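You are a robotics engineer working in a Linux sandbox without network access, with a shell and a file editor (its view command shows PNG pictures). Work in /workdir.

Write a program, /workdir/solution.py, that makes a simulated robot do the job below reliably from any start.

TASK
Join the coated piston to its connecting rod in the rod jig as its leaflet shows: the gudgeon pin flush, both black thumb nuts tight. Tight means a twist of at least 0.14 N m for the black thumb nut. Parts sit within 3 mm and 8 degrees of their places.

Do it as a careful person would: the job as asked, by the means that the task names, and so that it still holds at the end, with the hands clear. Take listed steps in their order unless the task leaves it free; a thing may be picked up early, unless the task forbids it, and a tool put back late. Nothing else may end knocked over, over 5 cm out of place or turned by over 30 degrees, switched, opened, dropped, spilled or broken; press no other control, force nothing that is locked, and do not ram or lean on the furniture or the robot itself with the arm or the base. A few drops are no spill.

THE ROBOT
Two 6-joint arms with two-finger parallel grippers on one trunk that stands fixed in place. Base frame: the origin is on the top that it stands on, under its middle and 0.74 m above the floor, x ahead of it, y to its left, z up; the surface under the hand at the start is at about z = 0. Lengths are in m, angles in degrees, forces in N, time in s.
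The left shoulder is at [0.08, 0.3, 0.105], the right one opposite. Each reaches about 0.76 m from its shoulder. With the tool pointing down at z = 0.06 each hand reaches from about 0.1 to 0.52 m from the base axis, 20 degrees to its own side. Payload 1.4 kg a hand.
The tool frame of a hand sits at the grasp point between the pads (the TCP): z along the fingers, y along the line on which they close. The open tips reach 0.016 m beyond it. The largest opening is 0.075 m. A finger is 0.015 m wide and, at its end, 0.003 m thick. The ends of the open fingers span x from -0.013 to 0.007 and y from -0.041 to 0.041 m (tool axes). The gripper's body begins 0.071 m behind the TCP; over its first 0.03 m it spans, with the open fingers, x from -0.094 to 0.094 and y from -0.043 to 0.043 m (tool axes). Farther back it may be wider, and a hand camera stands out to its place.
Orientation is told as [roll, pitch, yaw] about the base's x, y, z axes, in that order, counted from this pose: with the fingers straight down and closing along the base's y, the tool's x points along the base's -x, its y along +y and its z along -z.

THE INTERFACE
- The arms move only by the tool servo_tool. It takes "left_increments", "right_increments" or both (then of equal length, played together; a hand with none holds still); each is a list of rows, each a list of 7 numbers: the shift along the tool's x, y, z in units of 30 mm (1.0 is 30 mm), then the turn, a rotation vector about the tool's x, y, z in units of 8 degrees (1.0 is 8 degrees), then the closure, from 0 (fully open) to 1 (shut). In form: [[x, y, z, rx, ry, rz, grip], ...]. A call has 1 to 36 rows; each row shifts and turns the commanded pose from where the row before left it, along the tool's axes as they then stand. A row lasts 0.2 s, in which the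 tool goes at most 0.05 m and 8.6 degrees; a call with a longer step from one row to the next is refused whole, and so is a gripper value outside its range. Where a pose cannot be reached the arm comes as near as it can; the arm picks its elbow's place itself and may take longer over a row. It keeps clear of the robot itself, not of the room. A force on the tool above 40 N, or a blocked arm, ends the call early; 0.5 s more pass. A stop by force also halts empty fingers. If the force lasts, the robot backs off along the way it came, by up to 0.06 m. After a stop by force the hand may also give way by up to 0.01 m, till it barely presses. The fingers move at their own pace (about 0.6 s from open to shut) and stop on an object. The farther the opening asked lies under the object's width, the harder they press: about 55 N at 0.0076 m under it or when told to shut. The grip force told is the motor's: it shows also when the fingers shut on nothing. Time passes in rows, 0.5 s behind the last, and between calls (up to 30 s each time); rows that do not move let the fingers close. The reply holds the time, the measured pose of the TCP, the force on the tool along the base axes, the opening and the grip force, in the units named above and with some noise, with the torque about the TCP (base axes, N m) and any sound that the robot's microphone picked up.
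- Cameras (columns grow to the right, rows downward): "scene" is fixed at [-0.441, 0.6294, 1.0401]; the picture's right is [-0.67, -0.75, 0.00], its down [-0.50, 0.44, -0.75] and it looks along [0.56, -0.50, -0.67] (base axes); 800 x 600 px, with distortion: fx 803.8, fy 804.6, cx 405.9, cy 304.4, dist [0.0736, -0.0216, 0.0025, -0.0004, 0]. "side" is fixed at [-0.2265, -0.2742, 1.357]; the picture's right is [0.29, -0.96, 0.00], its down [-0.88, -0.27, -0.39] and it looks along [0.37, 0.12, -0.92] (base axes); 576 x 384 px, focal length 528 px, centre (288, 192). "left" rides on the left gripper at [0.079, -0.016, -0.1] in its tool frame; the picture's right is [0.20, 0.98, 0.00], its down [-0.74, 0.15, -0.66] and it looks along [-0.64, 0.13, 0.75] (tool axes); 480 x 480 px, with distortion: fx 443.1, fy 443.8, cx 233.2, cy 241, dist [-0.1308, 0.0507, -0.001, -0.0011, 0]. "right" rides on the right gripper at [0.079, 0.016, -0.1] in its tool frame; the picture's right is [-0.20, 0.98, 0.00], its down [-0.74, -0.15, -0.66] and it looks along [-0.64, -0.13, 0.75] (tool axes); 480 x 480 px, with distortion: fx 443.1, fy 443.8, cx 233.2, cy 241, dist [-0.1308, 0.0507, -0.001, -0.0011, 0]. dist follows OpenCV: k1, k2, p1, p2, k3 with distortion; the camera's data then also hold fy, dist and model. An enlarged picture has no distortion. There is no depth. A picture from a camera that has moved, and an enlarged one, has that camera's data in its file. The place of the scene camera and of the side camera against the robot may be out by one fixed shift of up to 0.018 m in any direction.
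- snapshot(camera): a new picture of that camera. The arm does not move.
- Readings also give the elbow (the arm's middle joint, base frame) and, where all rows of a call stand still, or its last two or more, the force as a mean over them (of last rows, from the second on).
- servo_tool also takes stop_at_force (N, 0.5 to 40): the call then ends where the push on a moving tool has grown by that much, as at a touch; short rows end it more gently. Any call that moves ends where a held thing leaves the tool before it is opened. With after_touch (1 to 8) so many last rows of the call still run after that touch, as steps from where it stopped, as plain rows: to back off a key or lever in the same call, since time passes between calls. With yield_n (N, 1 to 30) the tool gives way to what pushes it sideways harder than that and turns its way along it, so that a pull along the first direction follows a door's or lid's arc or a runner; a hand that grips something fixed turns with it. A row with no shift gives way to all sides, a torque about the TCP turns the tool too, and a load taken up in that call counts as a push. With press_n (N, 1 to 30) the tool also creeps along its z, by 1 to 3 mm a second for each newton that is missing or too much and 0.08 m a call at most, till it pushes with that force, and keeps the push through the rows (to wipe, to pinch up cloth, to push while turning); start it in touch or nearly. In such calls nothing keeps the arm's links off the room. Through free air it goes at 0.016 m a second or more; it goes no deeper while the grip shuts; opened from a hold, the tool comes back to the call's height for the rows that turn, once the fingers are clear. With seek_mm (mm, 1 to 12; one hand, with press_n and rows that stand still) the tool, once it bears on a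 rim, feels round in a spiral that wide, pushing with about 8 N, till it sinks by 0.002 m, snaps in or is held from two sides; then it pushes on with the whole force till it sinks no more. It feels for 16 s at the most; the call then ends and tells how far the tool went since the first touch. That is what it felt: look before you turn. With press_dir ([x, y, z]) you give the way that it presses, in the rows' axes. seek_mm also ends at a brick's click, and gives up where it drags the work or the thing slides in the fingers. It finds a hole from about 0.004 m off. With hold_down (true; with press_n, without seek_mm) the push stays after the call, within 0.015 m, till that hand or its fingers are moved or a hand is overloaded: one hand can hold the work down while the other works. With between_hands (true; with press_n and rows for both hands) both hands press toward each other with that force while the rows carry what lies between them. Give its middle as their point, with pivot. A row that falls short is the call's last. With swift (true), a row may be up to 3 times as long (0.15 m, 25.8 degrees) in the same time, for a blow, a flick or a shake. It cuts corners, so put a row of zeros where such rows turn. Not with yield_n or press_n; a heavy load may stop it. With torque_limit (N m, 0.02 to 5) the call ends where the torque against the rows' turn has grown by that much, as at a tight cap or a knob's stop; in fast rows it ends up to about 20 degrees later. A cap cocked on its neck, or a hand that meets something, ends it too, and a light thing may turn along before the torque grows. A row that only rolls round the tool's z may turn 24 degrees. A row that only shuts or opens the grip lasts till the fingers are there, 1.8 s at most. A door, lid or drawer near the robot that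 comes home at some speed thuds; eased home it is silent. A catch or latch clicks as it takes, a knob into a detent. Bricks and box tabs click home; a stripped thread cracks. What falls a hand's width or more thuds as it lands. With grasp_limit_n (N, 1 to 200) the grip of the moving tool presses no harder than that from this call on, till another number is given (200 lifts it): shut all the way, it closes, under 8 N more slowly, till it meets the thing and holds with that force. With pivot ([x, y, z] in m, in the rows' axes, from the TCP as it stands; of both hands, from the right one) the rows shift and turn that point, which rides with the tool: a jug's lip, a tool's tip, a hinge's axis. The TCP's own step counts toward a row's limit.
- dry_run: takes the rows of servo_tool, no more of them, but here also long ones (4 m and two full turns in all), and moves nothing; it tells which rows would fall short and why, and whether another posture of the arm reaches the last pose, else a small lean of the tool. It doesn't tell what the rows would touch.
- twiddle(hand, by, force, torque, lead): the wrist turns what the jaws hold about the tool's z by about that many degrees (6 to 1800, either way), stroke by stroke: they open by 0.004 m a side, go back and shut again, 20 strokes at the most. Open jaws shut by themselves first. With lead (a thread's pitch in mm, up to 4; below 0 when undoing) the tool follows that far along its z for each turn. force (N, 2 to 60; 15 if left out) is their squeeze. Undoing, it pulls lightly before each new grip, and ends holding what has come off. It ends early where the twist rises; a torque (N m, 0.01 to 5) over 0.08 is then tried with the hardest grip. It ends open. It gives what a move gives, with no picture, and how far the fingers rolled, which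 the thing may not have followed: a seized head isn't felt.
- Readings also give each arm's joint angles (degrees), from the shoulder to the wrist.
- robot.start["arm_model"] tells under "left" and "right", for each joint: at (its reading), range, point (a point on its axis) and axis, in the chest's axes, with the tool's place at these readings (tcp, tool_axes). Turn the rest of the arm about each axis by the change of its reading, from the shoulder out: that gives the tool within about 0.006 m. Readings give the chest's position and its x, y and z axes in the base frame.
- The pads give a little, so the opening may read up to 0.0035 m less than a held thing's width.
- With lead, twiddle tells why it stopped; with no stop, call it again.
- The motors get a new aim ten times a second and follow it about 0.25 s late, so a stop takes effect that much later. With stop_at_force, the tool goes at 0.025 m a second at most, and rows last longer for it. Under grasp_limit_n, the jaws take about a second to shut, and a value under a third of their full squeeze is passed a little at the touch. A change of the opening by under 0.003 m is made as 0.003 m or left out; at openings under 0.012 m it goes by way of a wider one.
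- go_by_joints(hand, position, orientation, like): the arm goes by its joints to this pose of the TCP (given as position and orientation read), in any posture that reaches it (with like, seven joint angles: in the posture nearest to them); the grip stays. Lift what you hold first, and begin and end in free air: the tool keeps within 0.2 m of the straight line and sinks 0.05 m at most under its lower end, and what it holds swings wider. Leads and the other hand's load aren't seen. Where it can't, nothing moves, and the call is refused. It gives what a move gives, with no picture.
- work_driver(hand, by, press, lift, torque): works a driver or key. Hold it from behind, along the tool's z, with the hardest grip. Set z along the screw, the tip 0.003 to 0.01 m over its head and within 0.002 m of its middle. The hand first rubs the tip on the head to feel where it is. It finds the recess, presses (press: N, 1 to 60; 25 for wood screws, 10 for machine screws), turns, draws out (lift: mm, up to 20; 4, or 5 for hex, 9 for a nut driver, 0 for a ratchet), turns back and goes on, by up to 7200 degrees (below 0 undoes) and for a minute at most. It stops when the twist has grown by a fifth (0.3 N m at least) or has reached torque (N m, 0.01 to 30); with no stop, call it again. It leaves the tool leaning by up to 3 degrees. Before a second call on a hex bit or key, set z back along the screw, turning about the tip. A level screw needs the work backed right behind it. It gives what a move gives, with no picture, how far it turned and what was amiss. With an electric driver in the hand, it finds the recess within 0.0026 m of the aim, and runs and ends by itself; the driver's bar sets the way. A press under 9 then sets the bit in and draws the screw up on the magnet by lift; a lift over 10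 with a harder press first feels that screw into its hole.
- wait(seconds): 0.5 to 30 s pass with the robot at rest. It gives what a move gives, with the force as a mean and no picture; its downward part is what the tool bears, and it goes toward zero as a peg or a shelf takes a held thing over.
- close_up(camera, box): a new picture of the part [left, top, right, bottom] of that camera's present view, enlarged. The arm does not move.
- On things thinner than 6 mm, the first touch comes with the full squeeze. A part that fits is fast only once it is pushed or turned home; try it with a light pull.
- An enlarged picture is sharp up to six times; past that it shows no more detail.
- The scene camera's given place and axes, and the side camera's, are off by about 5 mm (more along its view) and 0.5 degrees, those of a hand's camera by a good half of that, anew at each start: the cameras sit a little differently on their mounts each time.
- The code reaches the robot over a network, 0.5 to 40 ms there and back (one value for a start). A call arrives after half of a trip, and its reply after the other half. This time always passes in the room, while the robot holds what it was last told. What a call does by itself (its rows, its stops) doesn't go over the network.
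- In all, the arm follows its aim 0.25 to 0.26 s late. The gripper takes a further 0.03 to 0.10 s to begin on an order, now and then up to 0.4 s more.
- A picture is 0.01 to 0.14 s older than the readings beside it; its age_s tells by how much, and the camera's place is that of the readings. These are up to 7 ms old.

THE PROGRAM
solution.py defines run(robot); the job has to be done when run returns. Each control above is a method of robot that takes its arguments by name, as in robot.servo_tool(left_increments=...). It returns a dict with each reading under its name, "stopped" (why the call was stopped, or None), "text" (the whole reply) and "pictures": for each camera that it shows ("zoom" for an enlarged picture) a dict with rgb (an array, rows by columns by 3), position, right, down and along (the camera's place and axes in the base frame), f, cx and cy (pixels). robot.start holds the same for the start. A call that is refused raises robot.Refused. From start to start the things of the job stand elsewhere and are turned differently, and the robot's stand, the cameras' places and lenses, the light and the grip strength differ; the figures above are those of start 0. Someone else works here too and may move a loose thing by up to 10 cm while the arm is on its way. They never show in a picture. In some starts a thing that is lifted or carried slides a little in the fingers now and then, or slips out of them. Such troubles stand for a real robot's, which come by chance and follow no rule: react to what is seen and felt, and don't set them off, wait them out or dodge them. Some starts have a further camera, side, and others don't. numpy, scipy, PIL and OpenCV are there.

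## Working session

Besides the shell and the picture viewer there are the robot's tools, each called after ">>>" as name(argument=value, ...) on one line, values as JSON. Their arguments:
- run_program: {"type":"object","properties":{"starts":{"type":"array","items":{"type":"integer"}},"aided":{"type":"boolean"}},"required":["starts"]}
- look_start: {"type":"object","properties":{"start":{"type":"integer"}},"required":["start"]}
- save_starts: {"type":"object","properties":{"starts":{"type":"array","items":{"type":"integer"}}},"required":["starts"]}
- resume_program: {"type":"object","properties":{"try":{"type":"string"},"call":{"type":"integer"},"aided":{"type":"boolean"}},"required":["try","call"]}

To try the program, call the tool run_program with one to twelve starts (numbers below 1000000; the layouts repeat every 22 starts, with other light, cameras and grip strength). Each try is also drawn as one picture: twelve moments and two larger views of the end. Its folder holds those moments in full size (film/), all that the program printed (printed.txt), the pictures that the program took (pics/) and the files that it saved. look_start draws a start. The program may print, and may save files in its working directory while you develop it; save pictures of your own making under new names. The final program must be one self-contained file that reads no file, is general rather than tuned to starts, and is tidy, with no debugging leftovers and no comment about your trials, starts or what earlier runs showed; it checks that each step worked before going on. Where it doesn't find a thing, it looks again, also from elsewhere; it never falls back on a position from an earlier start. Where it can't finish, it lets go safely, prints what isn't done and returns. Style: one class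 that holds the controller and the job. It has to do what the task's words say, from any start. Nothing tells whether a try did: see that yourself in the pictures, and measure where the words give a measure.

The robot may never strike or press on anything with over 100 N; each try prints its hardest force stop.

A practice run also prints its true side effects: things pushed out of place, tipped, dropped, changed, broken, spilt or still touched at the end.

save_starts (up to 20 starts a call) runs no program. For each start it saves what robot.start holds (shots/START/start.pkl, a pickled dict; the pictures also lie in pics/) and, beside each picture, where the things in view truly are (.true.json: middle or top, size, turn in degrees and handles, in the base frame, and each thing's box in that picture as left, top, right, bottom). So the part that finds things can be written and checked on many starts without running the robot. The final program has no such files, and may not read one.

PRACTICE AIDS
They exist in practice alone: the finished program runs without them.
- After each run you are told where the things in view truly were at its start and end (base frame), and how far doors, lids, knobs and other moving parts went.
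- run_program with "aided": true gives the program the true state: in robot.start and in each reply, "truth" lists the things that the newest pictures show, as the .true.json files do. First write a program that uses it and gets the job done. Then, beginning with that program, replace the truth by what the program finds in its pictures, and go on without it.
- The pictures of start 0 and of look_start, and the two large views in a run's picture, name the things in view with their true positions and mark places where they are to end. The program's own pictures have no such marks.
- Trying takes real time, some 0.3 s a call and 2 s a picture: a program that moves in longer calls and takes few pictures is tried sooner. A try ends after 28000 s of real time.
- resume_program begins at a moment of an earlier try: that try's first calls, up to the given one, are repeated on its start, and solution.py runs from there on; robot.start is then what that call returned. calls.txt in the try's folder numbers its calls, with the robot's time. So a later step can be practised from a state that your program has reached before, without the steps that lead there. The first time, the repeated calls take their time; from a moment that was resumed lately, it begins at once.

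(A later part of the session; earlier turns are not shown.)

```bash
cd /workdir && cat src/a_geom.py src/b_arm.py src/b_models.py src/b_things.py
```

```text
from itertools import product
from types import SimpleNamespace as Record

import cv2
import numpy as np
from scipy.sparse.csgraph import dijkstra
from scipy.spatial import ConvexHull, cKDTree
from scipy.spatial.transform import Rotation

MM = 1e-3
DEG = np.pi / 180
EX, EY, EZ = np.eye(3)
DOWN = np.diag([-1.0, 1.0, -1.0])


# ---------------------------------------------------------------- poses

def rotation(vector):
    return cv2.Rodrigues(np.asarray(vector, float))[0]


def rotation_vector(matrix):
    return Rotation.from_matrix(matrix[:3, :3]).as_rotvec()


def frame(position=(0, 0, 0), axes=None):
    pose = np.eye(4)
    pose[:3, 3] = position
    if axes is not None:
        pose[:3, :3] = axes
    return pose


def turned(axis, degrees):
    return frame(axes=rotation(np.asarray(axis) * degrees * DEG))


def inverse(pose):
    return np.linalg.inv(pose)


def carry(pose, points):
    if pose.ndim == 2:
        return np.asarray(points) @ pose[:3, :3].T + pose[:3, 3]
    return points @ pose[..., :3, :3].swapaxes(-1, -2) + pose[..., None, :3, 3]


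def twist_pose(twist):
    return frame(twist[:3], rotation(twist[3:]))


def pose_twist(pose):
    return np.r_[pose[:3, 3], rotation_vector(pose)]


def unit(vectors):
    return vectors / (np.linalg.norm(vectors, axis=-1, keepdims=True) + 1e-15)


def angle_between(a, b):
    return np.degrees(np.arccos(np.clip(unit(a) @ unit(b), -1, 1)))


# ---------------------------------------------------------------- meshes (dimensions in mm)

def triangulate(polygon):
    """Cuts a simple polygon into triangles, ear by ear."""
    def area(a, b, c):
        return (b[0] - a[0]) * (c[1] - a[1]) - (b[1] - a[1]) * (c[0] - a[0])

    left, triangles = list(range(len(polygon))), []
    sign = np.sign(sum(area(polygon[0], polygon[i - 1], polygon[i]) for i in left))
    while len(left) > 2:
        for i in range(len(left)):
            corner = [left[i - 2], left[i - 1], left[i]]
            a, b, c = (polygon[k] for k in corner)
            others = (polygon[k] for k in left if k not in corner)
            if sign * area(a, b, c) > 1e-9 and not any(
                    min(sign * area(a, b, p), sign * area(b, c, p), sign * area(c, a, p)) > -1e-9 for p in others):
                break
        triangles.append(corner)
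        left.remove(corner[1])
    return triangles


def sweep(sections, outline=None):
    """A solid through a row of cross-sections: capped if their outline is given, else a ring."""
    m, n = sections.shape[:2]
    faces = []
    for i, j in product(range(m if outline is None else m - 1), range(n)):
        a, b, c, d = i * n + j, i * n + (j + 1) % n, (i + 1) % m * n + (j + 1) % n, (i + 1) % m * n + j
        faces += [[a, b, c], [a, c, d]]
    if outline is not None:
        for a, b, c in triangulate(outline):
            faces += [[c, b, a], [k + (m - 1) * n for k in (a, b, c)]]
    return sections.reshape(-1, 3) * MM, np.array(faces)


def prism(outline, start, end, axis='y'):
    """Draws an outline along an axis; the outline is given in the two other coordinates."""
    sections = [np.insert(np.array(outline, float), 'xyz'.index(axis), at, axis=1) for at in (start, end)]
    return sweep(np.array(sections), outline)


def block(x0, x1, y0, y1, z0, z1):
    return prism([(x0, z0), (x1, z0), (x1, z1), (x0, z1)], y0, y1)


def lathe(profile, axis='z', at=(0, 0, 0), arc=None, sides=32):
    """Turns a (radius, length) profile about an axis, all round or over an arc in degrees."""
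    radius, length = np.array(profile, float).T
    angles = np.linspace(*arc, sides // 2 + 1) if arc else np.arange(sides) * 360 / sides
    sections = [np.insert(np.outer(radius, [np.cos(a), np.sin(a)]), 'xyz'.index(axis), length, axis=1)
                for a in angles * DEG]
    return sweep(np.array(sections) + at, profile if arc else None)


def tube(inner, outer, start, end, **where):
    return lathe([(inner, start), (outer, start), (outer, end), (inner, end)], **where)


def hull(points):
    points = np.array(points, float) * MM
    faces = ConvexHull(points).simplices
    a, b, c = points[faces].transpose(1, 0, 2)
    inward = np.sum(np.cross(b - a, c - a) * (a - points.mean(0)), axis=1) < 0
    faces[inward] = faces[inward, ::-1]
    return points, faces


def mesh(*solids):
    """Joins solids and lists the edges that can show in a picture: creases and possible outlines."""
    points, faces = np.zeros((0, 3)), np.zeros((0, 3), int)
    for solid_points, solid_faces in solids:
        if np.linalg.det(solid_points[solid_faces]).sum() < 0:
            solid_faces = solid_faces[:, ::-1]
        points, faces = np.r_[points, solid_points], np.r_[faces, solid_faces + len(points)]
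    a, b, c = points[faces].transpose(1, 0, 2)
    normals = np.cross(b - a, c - a)
    areas = np.linalg.norm(normals, axis=1) / 2
    faces, normals, areas = faces[areas > 1e-12], unit(normals[areas > 1e-12]), areas[areas > 1e-12]
    ends = np.sort(np.stack([faces, np.roll(faces, -1, axis=1)], axis=2).reshape(-1, 2), axis=1)
    order = np.lexsort(ends.T)
    shared = np.flatnonzero((ends[order[1:]] == ends[order[:-1]]).all(1))
    edges, sides = ends[order[shared]], np.c_[order[shared], order[shared + 1]] // 3
    bend = np.sum(normals[sides[:, 0]] * normals[sides[:, 1]], axis=1)
    keep = bend < np.cos(1 * DEG)
    low, high = points.min(0), points.max(0)
    return Record(points=points, faces=faces, normals=normals, areas=areas, edges=edges[keep], sides=sides[keep],
                  crease=bend[keep] < np.cos(32 * DEG), middle=(low + high) / 2, clouds={},
                  radius=np.linalg.norm(points - (low + high) / 2, axis=1).max())


def surface_points(shape, spacing):
    """Points spread over a mesh, about a spacing apart, with its corners."""
    rng = np.random.default_rng(0)
    count = int(6 * shape.areas.sum() / spacing ** 2)
    chosen = shape.faces[rng.choice(len(shape.faces), count, p=shape.areas / shape.areas.sum())]
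    points = np.r_[shape.points, np.einsum('ij,ijk->ik', rng.dirichlet([1, 1, 1], count), shape.points[chosen])]
    return points[np.unique(np.round(points / spacing), axis=0, return_index=True)[1]]


# ---------------------------------------------------------------- the arms

HANDS = ('left', 'right')
ARM_BASE = {'left': frame((0.06, 0.3, 0)), 'right': frame((0.06, -0.3, 0))}
SHOULDER, UPPER_ARM, FOREARM, WRIST = np.array([[20, 0, 105], [0, 0, 264], [245, 0, 60], [74, 0, 0]]) * MM
FLANGE_TO_TOOL = frame((166.3 * MM, 0, -44 * MM), rotation(90 * DEG * EY))
JOINT_AXES = (2, 1, 1, 1, 2, 0)
JOINT_LOW = np.array([-147, -87, -87, -88, -87, -117]) * DEG
JOINT_HIGH = np.array([147, 117, 84, 88, 87, 117]) * DEG
LEVERS = np.array([0.35, 0.4, 0.35, 0.25, 0.18, 0.13])
FRICTION = np.array([0.55, 1.3, 0.9, 0.8, 0.8, 0.8]) * DEG
LAG = np.array([0.35, 1.1, 1.0, 0.65, 0.7, 0.55]) * DEG

# What sightings teach about an arm: its joints' offsets and their play, its base's shift and its camera's mount.
OFFSETS, PLAY, SHIFT, MOUNT = slice(0, 6), slice(6, 12), slice(12, 15), slice(15, 21)
ARM_DOUBT = np.r_[np.array([2, 1, 1, 4, 1.5, 1.5]) * DEG, [0.25 * DEG] * 6, 0.02, 0.02, 0.001, [0.4 * MM] * 3, [0.3 * DEG] * 3]
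PARKED = np.array([0, -15, -5, 80, 0, 0]) * DEG


def link_frames(base, joints):
    """The frames of the six links and of the tool, for any array of joint angles."""
    joints = np.asarray(joints)
    pose, frames = base, []
    for k, origin in enumerate((np.zeros(3), SHOULDER, UPPER_ARM, FOREARM, WRIST, np.zeros(3))):
        step = np.tile(frame(origin), joints.shape[:-1] + (1, 1))
        a, b = (JOINT_AXES[k] + 1) % 3, (JOINT_AXES[k] + 2) % 3
        step[..., a, a] = step[..., b, b] = np.cos(joints[..., k])
        step[..., b, a] = np.sin(joints[..., k])
        step[..., a, b] = -step[..., b, a]
        pose = pose @ step
        frames.append(pose)
    return frames + [pose @ FLANGE_TO_TOOL]


def forward(base, joints):
    return link_frames(base, joints)[-1]


def backward(base, tools):
    """The joint angles, elbow up, for any array of tool poses; not numbers where out of reach."""
    flange = inverse(base) @ tools @ inverse(FLANGE_TO_TOOL)
    x, y, z = np.moveaxis(flange[..., :3, 3], -1, 0)
    turn = np.arctan2(y, x)
    cos, sin = np.cos(turn)[..., None], np.sin(turn)[..., None]
    ahead = cos * flange[..., 0, :3] + sin * flange[..., 1, :3]
    aside = cos * flange[..., 1, :3] - sin * flange[..., 0, :3]
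    pitch = np.arctan2(-flange[..., 2, 0], ahead[..., 0])
    out = np.hypot(x, y) - SHOULDER[0] - WRIST[0] * np.cos(pitch)
    up = z - SHOULDER[2] + WRIST[0] * np.sin(pitch)
    upper, fore, span = UPPER_ARM[2], np.linalg.norm(FOREARM), np.hypot(out, up)
    with np.errstate(invalid='ignore'):
        shoulder = np.arctan2(out, up) - np.arccos((span ** 2 + upper ** 2 - fore ** 2) / (2 * span * upper))
    slope = np.arctan2(upper * np.cos(shoulder) - up, out - upper * np.sin(shoulder))
    slope += np.arctan2(FOREARM[2], FOREARM[0])
    return np.stack([turn, shoulder, slope - shoulder, pitch - slope, np.arcsin(np.clip(aside[..., 0], -1, 1)),
                     np.arctan2(-aside[..., 2], aside[..., 1])], axis=-1)


def joint_margin(joints):
    """Degrees to the nearest end of a joint's range; a stretched elbow counts as one."""
    margins = np.minimum(joints - JOINT_LOW, JOINT_HIGH - joints) / DEG
    return np.nan_to_num(np.minimum(margins.min(-1), joints[..., 2] / DEG + 60), nan=-99)


def joint_effects(base, joints, point):
    """How a point of the hand moves and turns for each joint: a column of six for each."""
    frames = link_frames(base, joints)
    axes = np.array([frames[k][:3, JOINT_AXES[k]] for k in range(6)])
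    return np.c_[np.cross(axes, point - np.array([each[:3, 3] for each in frames[:6]])), axes].T


def read_tool(readings, hand):
    axes = Rotation.from_euler('xyz', readings[hand + '_orientation'], degrees=True).as_matrix()
    return frame(readings[hand + '_position'], axes @ DOWN)


def joint_steps(start, goal, length):
    """Joint angles from start to goal, in steps that move the hand by about a length."""
    count = int(np.abs((goal - start) * LEVERS).sum() / length) + 1
    return np.linspace(start, goal, count + 1)[1:]


# z, back x, front x, inner y, outer y at the back, outer y at the front, in the tool's axes
FINGER = [(15.3, -6.4, 4.2, 0.0, 3.0, 3.0), (2.3, -20.1, 4.9, 0.5, 3.9, 4.9), (-12.9, -32.3, 5.6, 1.1, 5.5, 6.9),
          (-38.0, -52.5, 6.7, 2.0, 12.8, 16.0), (-56.8, -70.0, 7.6, 2.7, 23.8, 23.8),
          (-63.9, -88.0, 7.9, 2.9, 23.8, 23.8)]


def finger(side):
    sections = [[(back, side * inner, z), (front, side * inner, z), (front, side * front_y, z), (back, side * back_y, z)]
                for z, back, front, inner, back_y, front_y in FINGER]
    return mesh(sweep(np.array(sections), [(0, 0), (1, 0), (1, 1), (0, 1)]))


FINGERS = {side: finger(side) for side in (-1, 1)}
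PALM = mesh(block(-94, 10, -42, 42, -84, -63), block(-94, -40, -25, 25, -102, -84))
CAMERA_BODY = {hand: mesh(block(68, 101, side * 16 - 15, side * 16 + 15, -122, -89), block(-15, 70, -12, 12, -130, -108))
               for hand, side in zip(HANDS, (-1, 1))}
LINKS = [mesh(tube(0, 42, 0, 70, sides=12), block(-25, 55, -45, 45, 70, 140)),
         mesh(block(-30, 30, -42, 42, -30, 295)),
         mesh(prism([(-35, -30), (25, -35), (85, 35), (275, 35), (275, 88), (35, 88), (-35, 20)], -40, 40)),
         mesh(block(-30, 106, -33, 33, -33, 33), block(42, 106, -33, 33, 33, 85)),
         mesh(tube(0, 31, -30, 84, axis='x', sides=12))]


def hand_bodies(tool, opening):
    return [(FINGERS[side], tool @ frame((0, side * opening / 2, 0))) for side in (-1, 1)] + [(PALM, tool)]


def arm_bodies(hand, base, joints, opening):
    frames = link_frames(base, joints)
    return list(zip(LINKS, frames)) + [(CAMERA_BODY[hand], frames[-1])] + hand_bodies(frames[-1], opening)


MAST = mesh(tube(0, 52, 0, 65, sides=16), tube(0, 40, 65, 130, sides=12),
            hull([(x - 0.35 * z, y, z + 100) for x in (-25, 25) for y in (-25, 25) for z in (0, 600)]))
BASE_PLATE = mesh(block(-37, 37, -100, 100, 0, 5))
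LINK_POINTS = {k: surface_points(LINKS[k], 30 * MM) for k in (1, 2, 3, 4)}
LINK_POINTS[1] = LINK_POINTS[1][LINK_POINTS[1][:, 2] > 0.06]


def cloud(shape, spacing):
    if spacing not in shape.clouds:
        shape.clouds[spacing] = surface_points(shape, spacing)
    return shape.clouds[spacing]


def body_points(bodies, spacing):
    """Surface points of (mesh, pose) bodies; large meshes get them farther apart."""
    return np.concatenate([carry(pose, cloud(shape, spacing if shape.radius < 0.11 else max(spacing, 12 * MM)))
                           for shape, pose in bodies])


# ---------------------------------------------------------------- the things of the job

PLATE = 12.0
BORE = 29.1
ROD_LENGTH = 71.2
STUD = 26.8


def jig_mesh():
    solids = [block(-75, 75, -59.5, 59.5, 0, PLATE), tube(29.8, 34.3, PLATE, PLATE + 3, sides=48)]
    for a in (1, -1):
        solids.append(block(a * 38.2, a * 49.2, -13.4, 13.4, PLATE, PLATE + 94))
        for b in (1, -1):
            lip = [(8.6, 76.3), (13.4, 76.3), (13.4, 94.5), (10.85, 94.5), (8.6, 90.7)]
            solids += [prism([(b * y, PLATE + z) for y, z in lip], a * 33.4, a * 38.2, 'x'),
                       tube(2, 4.95, PLATE, PLATE + 1.8, at=(a * 63.3, b * 48.2, 0), sides=16)]
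    return mesh(*solids)


def piston_mesh():
    solids = [lathe([(0, 0), (25.1, 0), (25.1, 45.3), (23.4, 45.3), (23.4, 8), (0, 8)], sides=48)]
    for a in (1, -1):
        solids += [block(-12.4, 12.4, a * 8.1, a * 21.4, 8, 40), tube(0, 8.2, a * 8.05, a * 25.1, axis='y', at=(0, 0, BORE))]
    return mesh(*solids)


def rod_mesh():
    solids = [tube(8.3, 11, -7.5, 7.5, axis='y'), tube(16, 22, -7.5, 7.5, axis='y', at=(0, 0, ROD_LENGTH), arc=(180, 360)),
              prism([(-6.4, 8), (6.4, 8), (12.3, 54), (-12.3, 54)], -5.5, 5.5)]
    for a in (1, -1):
        solids += [block(a * 17, a * 35.3, -7, 7, ROD_LENGTH - 21, ROD_LENGTH - 0.05),
                   tube(0, 2.5, ROD_LENGTH - 1, ROD_LENGTH + 28.6, at=(a * STUD, 0, 0), sides=16)]
    return mesh(*solids)


def cap_mesh():
    solids = [tube(16, 21.2, -7.5, 7.5, axis='y', arc=(0, 180))]
    for a in (1, -1):
        solids += [block(a * 19.5, a * 35.3, -7.4, 7.4, 0.05, 14.9), tube(0, 2.9, 1, 14.95, at=(a * STUD, 0, 0), sides=16)]
    return mesh(*solids)


def flanged(inner, outer, rim, inside, outside):
    return [(inner, -outside), (rim, -outside), (rim, -inside), (outer, -inside),
            (outer, inside), (rim, inside), (rim, outside), (inner, outside)]


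JIG = jig_mesh()
POSTS = mesh(block(33, 50, -14, 14, 0, 107), block(-50, -33, -14, 14, 0, 107))
JIG_SCORE, PART_SCORE = 0.46, 0.33
SHAPES = dict(
    cup=mesh(lathe([(0, 0), (29.4, 0), (29.4, 13.6), (27, 13.6), (27, 2), (0, 2)], sides=48)),
    piston=piston_mesh(),
    rod=rod_mesh(),
    pin=mesh(lathe([(4, -25), (5.8, -25), (7, -23), (7, 23), (5.8, 25), (4, 25)], axis='y')),
    shell=mesh(lathe(flanged(13, 15.5, 18.2, 8.5, 10.3), axis='y', arc=(180, 360))),
    spool=mesh(lathe(flanged(0, 13, 16.2, 11.4, 15.5), axis='y')),
    cap=cap_mesh(),
    nut=mesh(lathe([(2.9, 0), (5.2, 0), (5.2, 7), (10, 7), (10, 18), (9.2, 18.9), (2.9, 18.9)])))

UPRIGHT, OVERTURNED, ON_FACE = np.eye(4), turned(EY, 180), turned(EX, 90)
EXACT = np.array([0.1 * MM] * 3 + [0.05 * DEG] * 3)
FLAT, LEANING = np.array([0.01, 0.01, 0.01, 0.03, 0.03, 0.2]), np.array([0.01, 0.01, 0.01, 0.2, 0.2, 0.2])

# A part's colour, the axis that it is round about, the turns that it usually and rarely lies in, and how flat.
KINDS = dict(
    cup=Record(colour='red', round=EZ, rests=[UPRIGHT], rare=[OVERTURNED], slack=FLAT),
    shell=Record(colour='copper', round=None, rests=[UPRIGHT, OVERTURNED], rare=[ON_FACE], slack=LEANING),
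    piston=Record(colour='dark', round=None, rests=[UPRIGHT], rare=[], slack=FLAT),
    rod=Record(colour='grey', round=None, rests=[ON_FACE], rare=[], slack=FLAT),
    spool=Record(colour='white', round=EY, rests=[UPRIGHT], rare=[ON_FACE], slack=LEANING),
    cap=Record(colour='grey', round=None, rests=[UPRIGHT], rare=[ON_FACE], slack=FLAT),
    pin=Record(colour='grey', round=EY, rests=[UPRIGHT], rare=[ON_FACE], slack=LEANING),
    nut=Record(colour='black', round=EZ, rests=[UPRIGHT], rare=[OVERTURNED, ON_FACE], slack=LEANING))
PARTS = ('cup', 'shell', 'shell', 'piston', 'rod', 'spool', 'cap', 'pin', 'nut', 'nut')


def on_table(shape, turn, spot=(0, 0), height=0.0):
    """The pose of a shape that lies in some turn with its middle over a spot."""
    middle = carry(turn, shape.middle)
    return frame((spot[0] - middle[0], spot[1] - middle[1], height - carry(turn, shape.points)[:, 2].min())) @ turn


# What else stands on the bench: the leaflet and the tray, and in the jig's axes the trolley, the wall and other work.
LEAFLET = mesh(prism([(0, 0), (148, 260), (150, 260), (2, 0)], -208, 208))
TRAY = mesh(block(-35.5, 35.5, -101.5, 101.5, 0, 7))
FURNITURE = mesh(block(-400, 380, -600, -348, -20, 130), block(370, 380, -600, 750, 0, 600),
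                 block(-130, 175, 345, 600, 0, 50), prism([(175, 0), (370, 0), (323, 260)], 350, 750))
LEAFLET_ZONE = mesh(prism([(175, 0), (370, 0), (323, 260)], -350, 350))
WORK_AREA = mesh(block(-280, 230, -345, 335, 0, 45))
```

```bash
cd /workdir && cat src/c_vision.py src/c_find.py
```

```text
# ---------------------------------------------------------------- pictures

EDGE_CONTRAST = 0.025
PIXEL_NOISE = 2.0


def make_view(picture):
    """A picture as a pinhole view: its colours, their log for edges, its lens and its camera's pose."""
    rgb = np.ascontiguousarray(picture['rgb'])
    focal = np.array([picture['f'], picture.get('fy', picture['f'])], float)
    centre = np.array([picture['cx'], picture['cy']], float) - 0.5
    if picture.get('dist') is not None:
        lens = np.array([[focal[0], 0, centre[0]], [0, focal[1], centre[1]], [0, 0, 1]])
        maps = cv2.initUndistortRectifyMap(lens, np.array(picture['dist'], float), None, lens, rgb.shape[1::-1],
                                           cv2.CV_32FC1)
        rgb = cv2.remap(rgb, *maps, cv2.INTER_CUBIC, borderMode=cv2.BORDER_REPLICATE)
    axes = Rotation.from_matrix(np.array([picture['right'], picture['down'], picture['along']], float).T)
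    tones = cv2.GaussianBlur(np.log(rgb.astype(np.float32) + 25), (0, 0), 0.8)
    return Record(rgb=rgb, tones=tones, focal=focal, centre=centre, size=np.array(rgb.shape[1::-1]),
                  pose=frame(picture['position'], axes.as_matrix()), screens=[], responses={})


def pixels(view, camera_points):
    return camera_points[..., :2] / np.maximum(camera_points[..., 2:], 1e-3) * view.focal + view.centre


def project(view, points):
    return pixels(view, carry(inverse(view.pose), points))


def ray_at_height(view, pixel, height):
    ray = view.pose[:3, :3] @ np.r_[(np.asarray(pixel) - view.centre) / view.focal, 1]
    return view.pose[:3, 3] + ray * (height - view.pose[2, 3]) / ray[2]


def front_triangles(view, bodies):
    """The triangles of (mesh, pose) bodies that face the camera, in its axes."""
    found = [np.zeros((0, 3, 3))]
    for shape, pose in bodies:
        local = inverse(view.pose) @ pose
        corners = carry(local, shape.points)[shape.faces]
        facing = np.sum(shape.normals @ local[:3, :3].T * corners[:, 0], axis=1) < 0
        found.append(corners[facing & (corners[:, :, 2].max(1) > 0.01)])
    return np.concatenate(found)


def hidden(view, camera_points, triangles, margin=0.5 * MM):
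    """Tells for each point whether a triangle lies on its line of sight, more than a margin before it."""
    if not len(camera_points):
        return np.zeros(0, bool)
    spots, corners = pixels(view, camera_points), pixels(view, triangles)
    triangles = triangles[(corners.max(1) >= spots.min(0)).all(1) & (corners.min(1) <= spots.max(0)).all(1)]
    triangles = triangles[np.abs(np.linalg.det(triangles)) > 1e-14]
    shrunk = camera_points - margin * unit(camera_points)
    a, b, c = (np.linalg.inv(triangles).transpose(2, 0, 1).astype(np.float32) @ shrunk.T.astype(np.float32))
    return ((a >= 0) & (b >= 0) & (c >= 0) & (a + b + c > 1)).any(0)


def edge_samples(view, shape, pose, spacing, triangles):
    """Points on the visible creases and outlines of a mesh (its own axes), with the edges' directions."""
    local = inverse(view.pose) @ pose
    points = carry(local, shape.points)
    facing = np.sum(shape.normals @ local[:3, :3].T * points[shape.faces[:, 0]], axis=1) < 0
    one, other = facing[shape.sides].T
    edges = shape.edges[((one != other) | (shape.crease & one)) & (points[shape.edges, 2].min(1) > 0.02)]
    ends = pixels(view, points[edges])
    reach = np.cumsum(np.r_[0, np.linalg.norm(ends[:, 1] - ends[:, 0], axis=1)])
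    marks = np.arange(spacing / 2, reach[-1], spacing)
    index = np.searchsorted(reach, marks) - 1
    share = ((marks - reach[index]) / (reach[index + 1] - reach[index]))[:, None]
    edges = edges[index]
    samples = shape.points[edges[:, 0]] * (1 - share) + shape.points[edges[:, 1]] * share
    seen = carry(local, samples)
    spots = pixels(view, seen)
    keep = ((spots > 3) & (spots < view.size - 4)).all(1)
    keep[keep] = ~hidden(view, seen[keep], triangles)
    edges = edges[keep]
    return Record(points=samples[keep], along=unit(shape.points[edges[:, 1]] - shape.points[edges[:, 0]]),
                  edges=edges, share=share[keep])


def visible_edges(view, bodies, screens, spacing):
    """Edge points and directions of some bodies in the room's axes; screens only hide them."""
    triangles = front_triangles(view, list(bodies) + list(screens) + view.screens)
    points, along = [], []
    for shape, pose in bodies:
        samples = edge_samples(view, shape, pose, spacing, triangles)
        points.append(carry(pose, samples.points))
        along.append(samples.along @ pose[:3, :3].T)
    return np.concatenate(points), np.concatenate(along)


def edge_pixels(view, points, along):
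    spots = project(view, points)
    tangents = unit(project(view, points + 1e-4 * along) - spots)
    return spots, tangents[:, ::-1] * [1, -1]


def edge_strength(across, along):
    """From 0 to 1: how clearly the tones change across a line and not along it."""
    power = np.maximum(across - 2 * along, 0)
    return power / (power + EDGE_CONTRAST ** 2)


def nearby_edges(view, spots, normals, reach):
    """Scans across each model edge; gives the offsets of the picture's edges there and their strengths."""
    steps = np.arange(-reach - 2, reach + 3, dtype=float)
    tangents = normals[:, ::-1] * [-1, 1]
    lines = []
    for side in (-1.5, 0, 1.5):
        where = (spots + side * tangents)[:, None] + steps[:, None] * normals[:, None]
        lines.append(cv2.remap(view.tones, where.astype(np.float32), None, cv2.INTER_LINEAR,
                               borderMode=cv2.BORDER_REPLICATE))
    mean = sum(lines) / 3
    across = np.sum((mean[:, 2:] - mean[:, :-2]) ** 2, axis=2) / 4
    along = np.sum((lines[2] - lines[0])[:, 1:-1] ** 2, axis=2) / 9
    slope = np.sqrt(across)
    before, here, after = slope[:, :-2], slope[:, 1:-1], slope[:, 2:]
    peak = (here >= before) & (here > after)
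    offsets = steps[2:-2] + 0.5 * (after - before) / np.maximum(2 * here - before - after, 1e-6) * peak
    return offsets, edge_strength(across, along)[:, 1:-1] * peak * (here / (here + 3 * EDGE_CONTRAST) + 1) / 2


def match_edges(offsets, strengths, moved, width):
    """Picks for each model edge the best edge of the picture near where it now lies."""
    closeness = strengths / (1 + ((offsets - moved[:, None]) / width) ** 2) ** 2
    best = np.argmax(closeness, axis=1)
    rows = np.arange(len(best))
    return offsets[rows, best] - moved, closeness[rows, best]


def edge_jacobian(view, pivot, points, normals):
    """How far edge points move across their edges, in pixels, for a twist in the pivot's axes."""
    seen = carry(inverse(view.pose), points)
    scaled = normals * view.focal / seen[:, 2:]
    pull = np.c_[scaled, -np.sum(scaled * seen[:, :2], axis=1) / seen[:, 2]] @ view.pose[:3, :3].T @ pivot[:3, :3]
    return np.c_[pull, np.cross(carry(inverse(pivot), points), pull)]


def fit(views, bodies, screens, pivot, spread, reaches=(12, 6, 3), start=np.eye(4), spacing=5):
    """Moves bodies as one till their edges lie on the pictures' edges.

    The spread tells how far they may be from where they are given, as a twist in the pivot's axes.
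    The result holds the move, the share of the edges that were found and the twist's covariance."""
    twist = pose_twist(inverse(pivot) @ start @ pivot)
    prior = np.diag(1 / np.square(spread)) if np.ndim(spread) == 1 else np.linalg.inv(spread)
    information, found = prior, np.zeros(0)
    for reach in reaches:
        move = pivot @ twist_pose(twist) @ inverse(pivot)
        scans = []
        for view in views:
            points, along = visible_edges(view, [(shape, move @ pose) for shape, pose in bodies], screens, spacing)
            if len(points):
                spots, normals = edge_pixels(view, points, along)
                scans.append((*nearby_edges(view, spots, normals, reach),
                              edge_jacobian(view, move @ pivot, points, normals)))
        if not scans:
            break
        offsets, strengths, jacobian = (np.concatenate(each) for each in zip(*scans))
        step = np.zeros(6)
        for width in np.geomspace(reach * 0.7, max(reach * 0.3, 1.2), 5):
            gaps, weights = match_edges(offsets, strengths, jacobian @ step, width)
            weighted = jacobian.T * weights / max(PIXEL_NOISE, width) ** 2
            information = weighted @ jacobian + prior
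            step += np.linalg.solve(information, weighted @ gaps - prior @ (twist + step))
        found = match_edges(offsets, strengths, jacobian @ step, 2.5)[1]
        twist = pose_twist(twist_pose(twist) @ twist_pose(step))
    return Record(move=pivot @ twist_pose(twist) @ inverse(pivot), twist=twist, count=len(found),
                  score=found.sum() / (len(found) + 5), covariance=np.linalg.inv(information))


def responses(view, shrink):
    """Edge strengths in eight directions, on a picture shrunk by a factor."""
    if shrink not in view.responses:
        tones = cv2.resize(view.tones, None, fx=1 / shrink, fy=1 / shrink, interpolation=cv2.INTER_AREA)
        dx, dy = (cv2.Sobel(tones, -1, *order, scale=1 / 8) for order in ((1, 0), (0, 1)))
        xx, xy, yy = (np.sum(each, axis=2) / shrink for each in (dx * dx, dx * dy, dy * dy))
        maps = []
        for angle in np.arange(8) * np.pi / 8:
            across = xx * np.cos(angle) ** 2 + xy * np.sin(2 * angle) + yy * np.sin(angle) ** 2
            strength = edge_strength(across, xx + yy - across).astype(np.float32)
            maps.append(cv2.GaussianBlur(strength, (0, 0), 0.7))
        view.responses[shrink] = maps
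    return view.responses[shrink]


def best_shift(view, bodies, screens, reach, shrink=2):
    """Slides the bodies' edges over the picture; gives the best shift in pixels and its score."""
    points, along = visible_edges(view, bodies, screens, 3 * shrink)
    if len(points) < 8:
        return np.zeros(2), 0.0
    spots, normals = edge_pixels(view, points, along)
    reach = int(reach / shrink) + 1
    maps = [np.pad(each, reach + 1) for each in responses(view, shrink)]
    directions = np.round(np.arctan2(normals[:, 1], normals[:, 0]) * 8 / np.pi).astype(int) % 8
    total = np.zeros((2 * reach + 1, 2 * reach + 1), np.float32)
    for (u, v), direction in zip(np.round((spots + 0.5) / shrink + 0.5).astype(int), directions):
        total += maps[direction][v:v + 2 * reach + 1, u:u + 2 * reach + 1]
    v, u = np.unravel_index(np.argmax(total), total.shape)
    return (np.array([u, v]) - reach) * shrink, total[v, u] / (len(points) + 5)


def sideways(view, point, shift):
    """The move square to the line of sight that shifts a point by so many pixels."""
    depth = carry(inverse(view.pose), point)[2]
    return frame(view.pose[:3, :2] @ (shift / view.focal * depth))


# ---------------------------------------------------------------- colours

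def ramp(values, low, high):
    return np.clip((values - low) / (high - low), 0, 1)


def hues(view):
    """Red and blue against green, and brightness, all as logs."""
    tones = np.log(cv2.GaussianBlur(view.rgb.astype(np.float32), (0, 0), 1.0) + 8)
    return np.stack([tones[..., 0] - tones[..., 1], tones[..., 2] - tones[..., 1], tones.mean(2)], axis=2)


def wood_hue(view):
    """The hue of the table: the commonest warm one in a picture."""
    found = hues(view)[::3, ::3].reshape(-1, 3)
    warmth = found[:, 0] - found[:, 1]
    found = found[(warmth > 0.28) & (warmth < 0.9)]
    return np.median(found, axis=0) if len(found) > 500 else np.array([0.2, -0.3, 4.6])


def colour_maps(view, wood):
    """For each named colour, how much each pixel looks like it, from 0 to 1."""
    red, blue, light = np.moveaxis(hues(view) - wood, 2, 0).astype(np.float32)
    plain = ramp(0.9 * blue - 1.2 * red, 0.14, 0.28) * ramp(-blue, -0.75, -0.6)
    green = ramp(-red, 0.33, 0.45) * ramp(-blue, -0.6, -0.45)
    return dict(green=green, grey=plain * (1 - green), white=plain * ramp(light, 0.15, 0.5),
                dark=plain * ramp(-light, -0.3, 0) * (1 - green),
                black=ramp(-light, 0.25, 0.6) * ramp(0.9 * blue - 1.2 * red, 0.1, 0.24) * (1 - green),
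                red=ramp(red, 0.35, 0.6) * ramp(blue, -0.05, 0.1),
                copper=ramp(red, 0.1, 0.25) * ramp(-blue, 0, 0.12))


def silhouette(view, bodies, grow=0):
    mask = np.zeros(view.size[::-1], np.uint8)
    triangles = front_triangles(view, bodies)
    for corners in np.clip(pixels(view, triangles[triangles[:, :, 2].min(1) > 0.003]), -2e4, 2e4):
        cv2.fillConvexPoly(mask, np.round(corners * 16).astype(np.int32), 1, shift=4)
    return widened(mask, grow)


def widened(mask, grow):
    if grow < 1:
        return mask > 0
    return cv2.distanceTransform((mask == 0).astype(np.uint8), cv2.DIST_L2, 3) <= grow


def pixels_per_metre(view, point):
    return view.focal[0] / max(carry(inverse(view.pose), point)[2], 0.02)


def blob_spots(view, likeness, size, height, count):
    """The spots on the table where a colour is densest over about a given size."""
    density = cv2.GaussianBlur(likeness, (0, 0), size * pixels_per_metre(view, ray_at_height(view, view.size / 2, 0)) / 3)
    spots = []
    for _ in range(count):
        _, best, _, pixel = cv2.minMaxLoc(density)
        if best < 0.1:
            break
        spots.append(ray_at_height(view, pixel, height))
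        cv2.circle(density, pixel, int(size * pixels_per_metre(view, spots[-1])), 0, -1)
    return spots


# ---------------------------------------------------------------- finding things

def search(view, shape, poses, screens, spread, reach, keep=3):
    """Slides a shape over a picture in each of some poses and fits the likeliest; gives fits, best first."""
    slid = []
    for pose in poses:
        middle = carry(pose, shape.middle)
        scale = pixels_per_metre(view, middle)
        shrink = int(np.clip(shape.radius * scale / 30 + 0.7, 1, 4))
        shift, score = best_shift(view, [(shape, pose)], screens, min(reach * scale, 160), shrink)
        slid.append((score, sideways(view, middle, shift) @ pose, shrink))
    fits = []
    for _, pose, shrink in sorted(slid, key=lambda each: -each[0])[:keep]:
        reaches = (5 * shrink, 4 * shrink, 2 + shrink, 3)
        result = fit([view], [(shape, pose)], screens, frame(carry(pose, shape.middle)), spread, reaches, spacing=2 + shrink)
        result.pose = result.move @ pose
        fits.append(result)
    return sorted(fits, key=lambda each: -each.score)


def colour_match(view, likeness, shape, pose, known):
    """How well a shape covers a patch of its colour, with other colours round it, where nothing known lies."""
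    inside = silhouette(view, [(shape, pose)])
    around = widened(inside, 5 * MM * pixels_per_metre(view, carry(pose, shape.middle))) & ~widened(inside, 1.5)
    spots = project(view, carry(pose, shape.points))
    framed = ((spots > 0) & (spots < view.size)).all(1).mean()
    if not (inside & ~known).any():
        return 0.0
    seen = framed * (inside & ~known).sum() / inside.sum()
    return np.sqrt(seen) * (likeness[inside & ~known].mean() - likeness[around & ~known].sum() / (around.sum() + 1))


def lying_poses(kind, rests, spot, step=15):
    """The poses that a part can have at a spot of the table."""
    poses = []
    for rest in rests:
        upright = KINDS[kind].round is not None and abs(rest[2, :3] @ KINDS[kind].round) > 0.9
        alike = abs(rest[2, 2]) > 0.9
        for yaw in range(0, 1 if upright else 180 if alike else 360, step):
            poses.append(on_table(SHAPES[kind], turned(EZ, yaw) @ rest, spot))
    return poses


def lowered(view, shape, pose, floor=0.0):
    """Slides a part along the line of sight till it touches a floor."""
    ray = carry(pose, shape.middle) - view.pose[:3, 3]
    return frame(ray / ray[2] * (floor - carry(pose, shape.points)[:, 2].min())) @ pose


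def part_fits(view, kind, poses, reach, keep):
    """Fits of a kind of part to a prepared view, scored by edges and colour, best first."""
    shape = SHAPES[kind]
    fits = search(view, shape, poses, [], KINDS[kind].slack, reach, keep)
    for result in fits:
        result.score *= max(colour_match(view, view.colours[KINDS[kind].colour], shape, result.pose, view.known), 0)
    return sorted(fits, key=lambda each: -each.score)


def standing_out(view, scale):
    """How much each pixel differs in brightness from those about 15 mm round it."""
    light = cv2.resize(view.rgb.mean(2).astype(np.uint8), None, fx=500 / scale, fy=500 / scale, interpolation=cv2.INTER_AREA)
    usual = cv2.resize(cv2.medianBlur(light, 17), view.rgb.shape[1::-1])
    differs = ramp(np.abs(hues(view)[..., 2] - np.log(usual + 8.0)), 0.06, 0.16).astype(np.float32)
    return cv2.morphologyEx(differs, cv2.MORPH_CLOSE, np.ones((int(scale * 4 * MM) | 1,) * 2))
```

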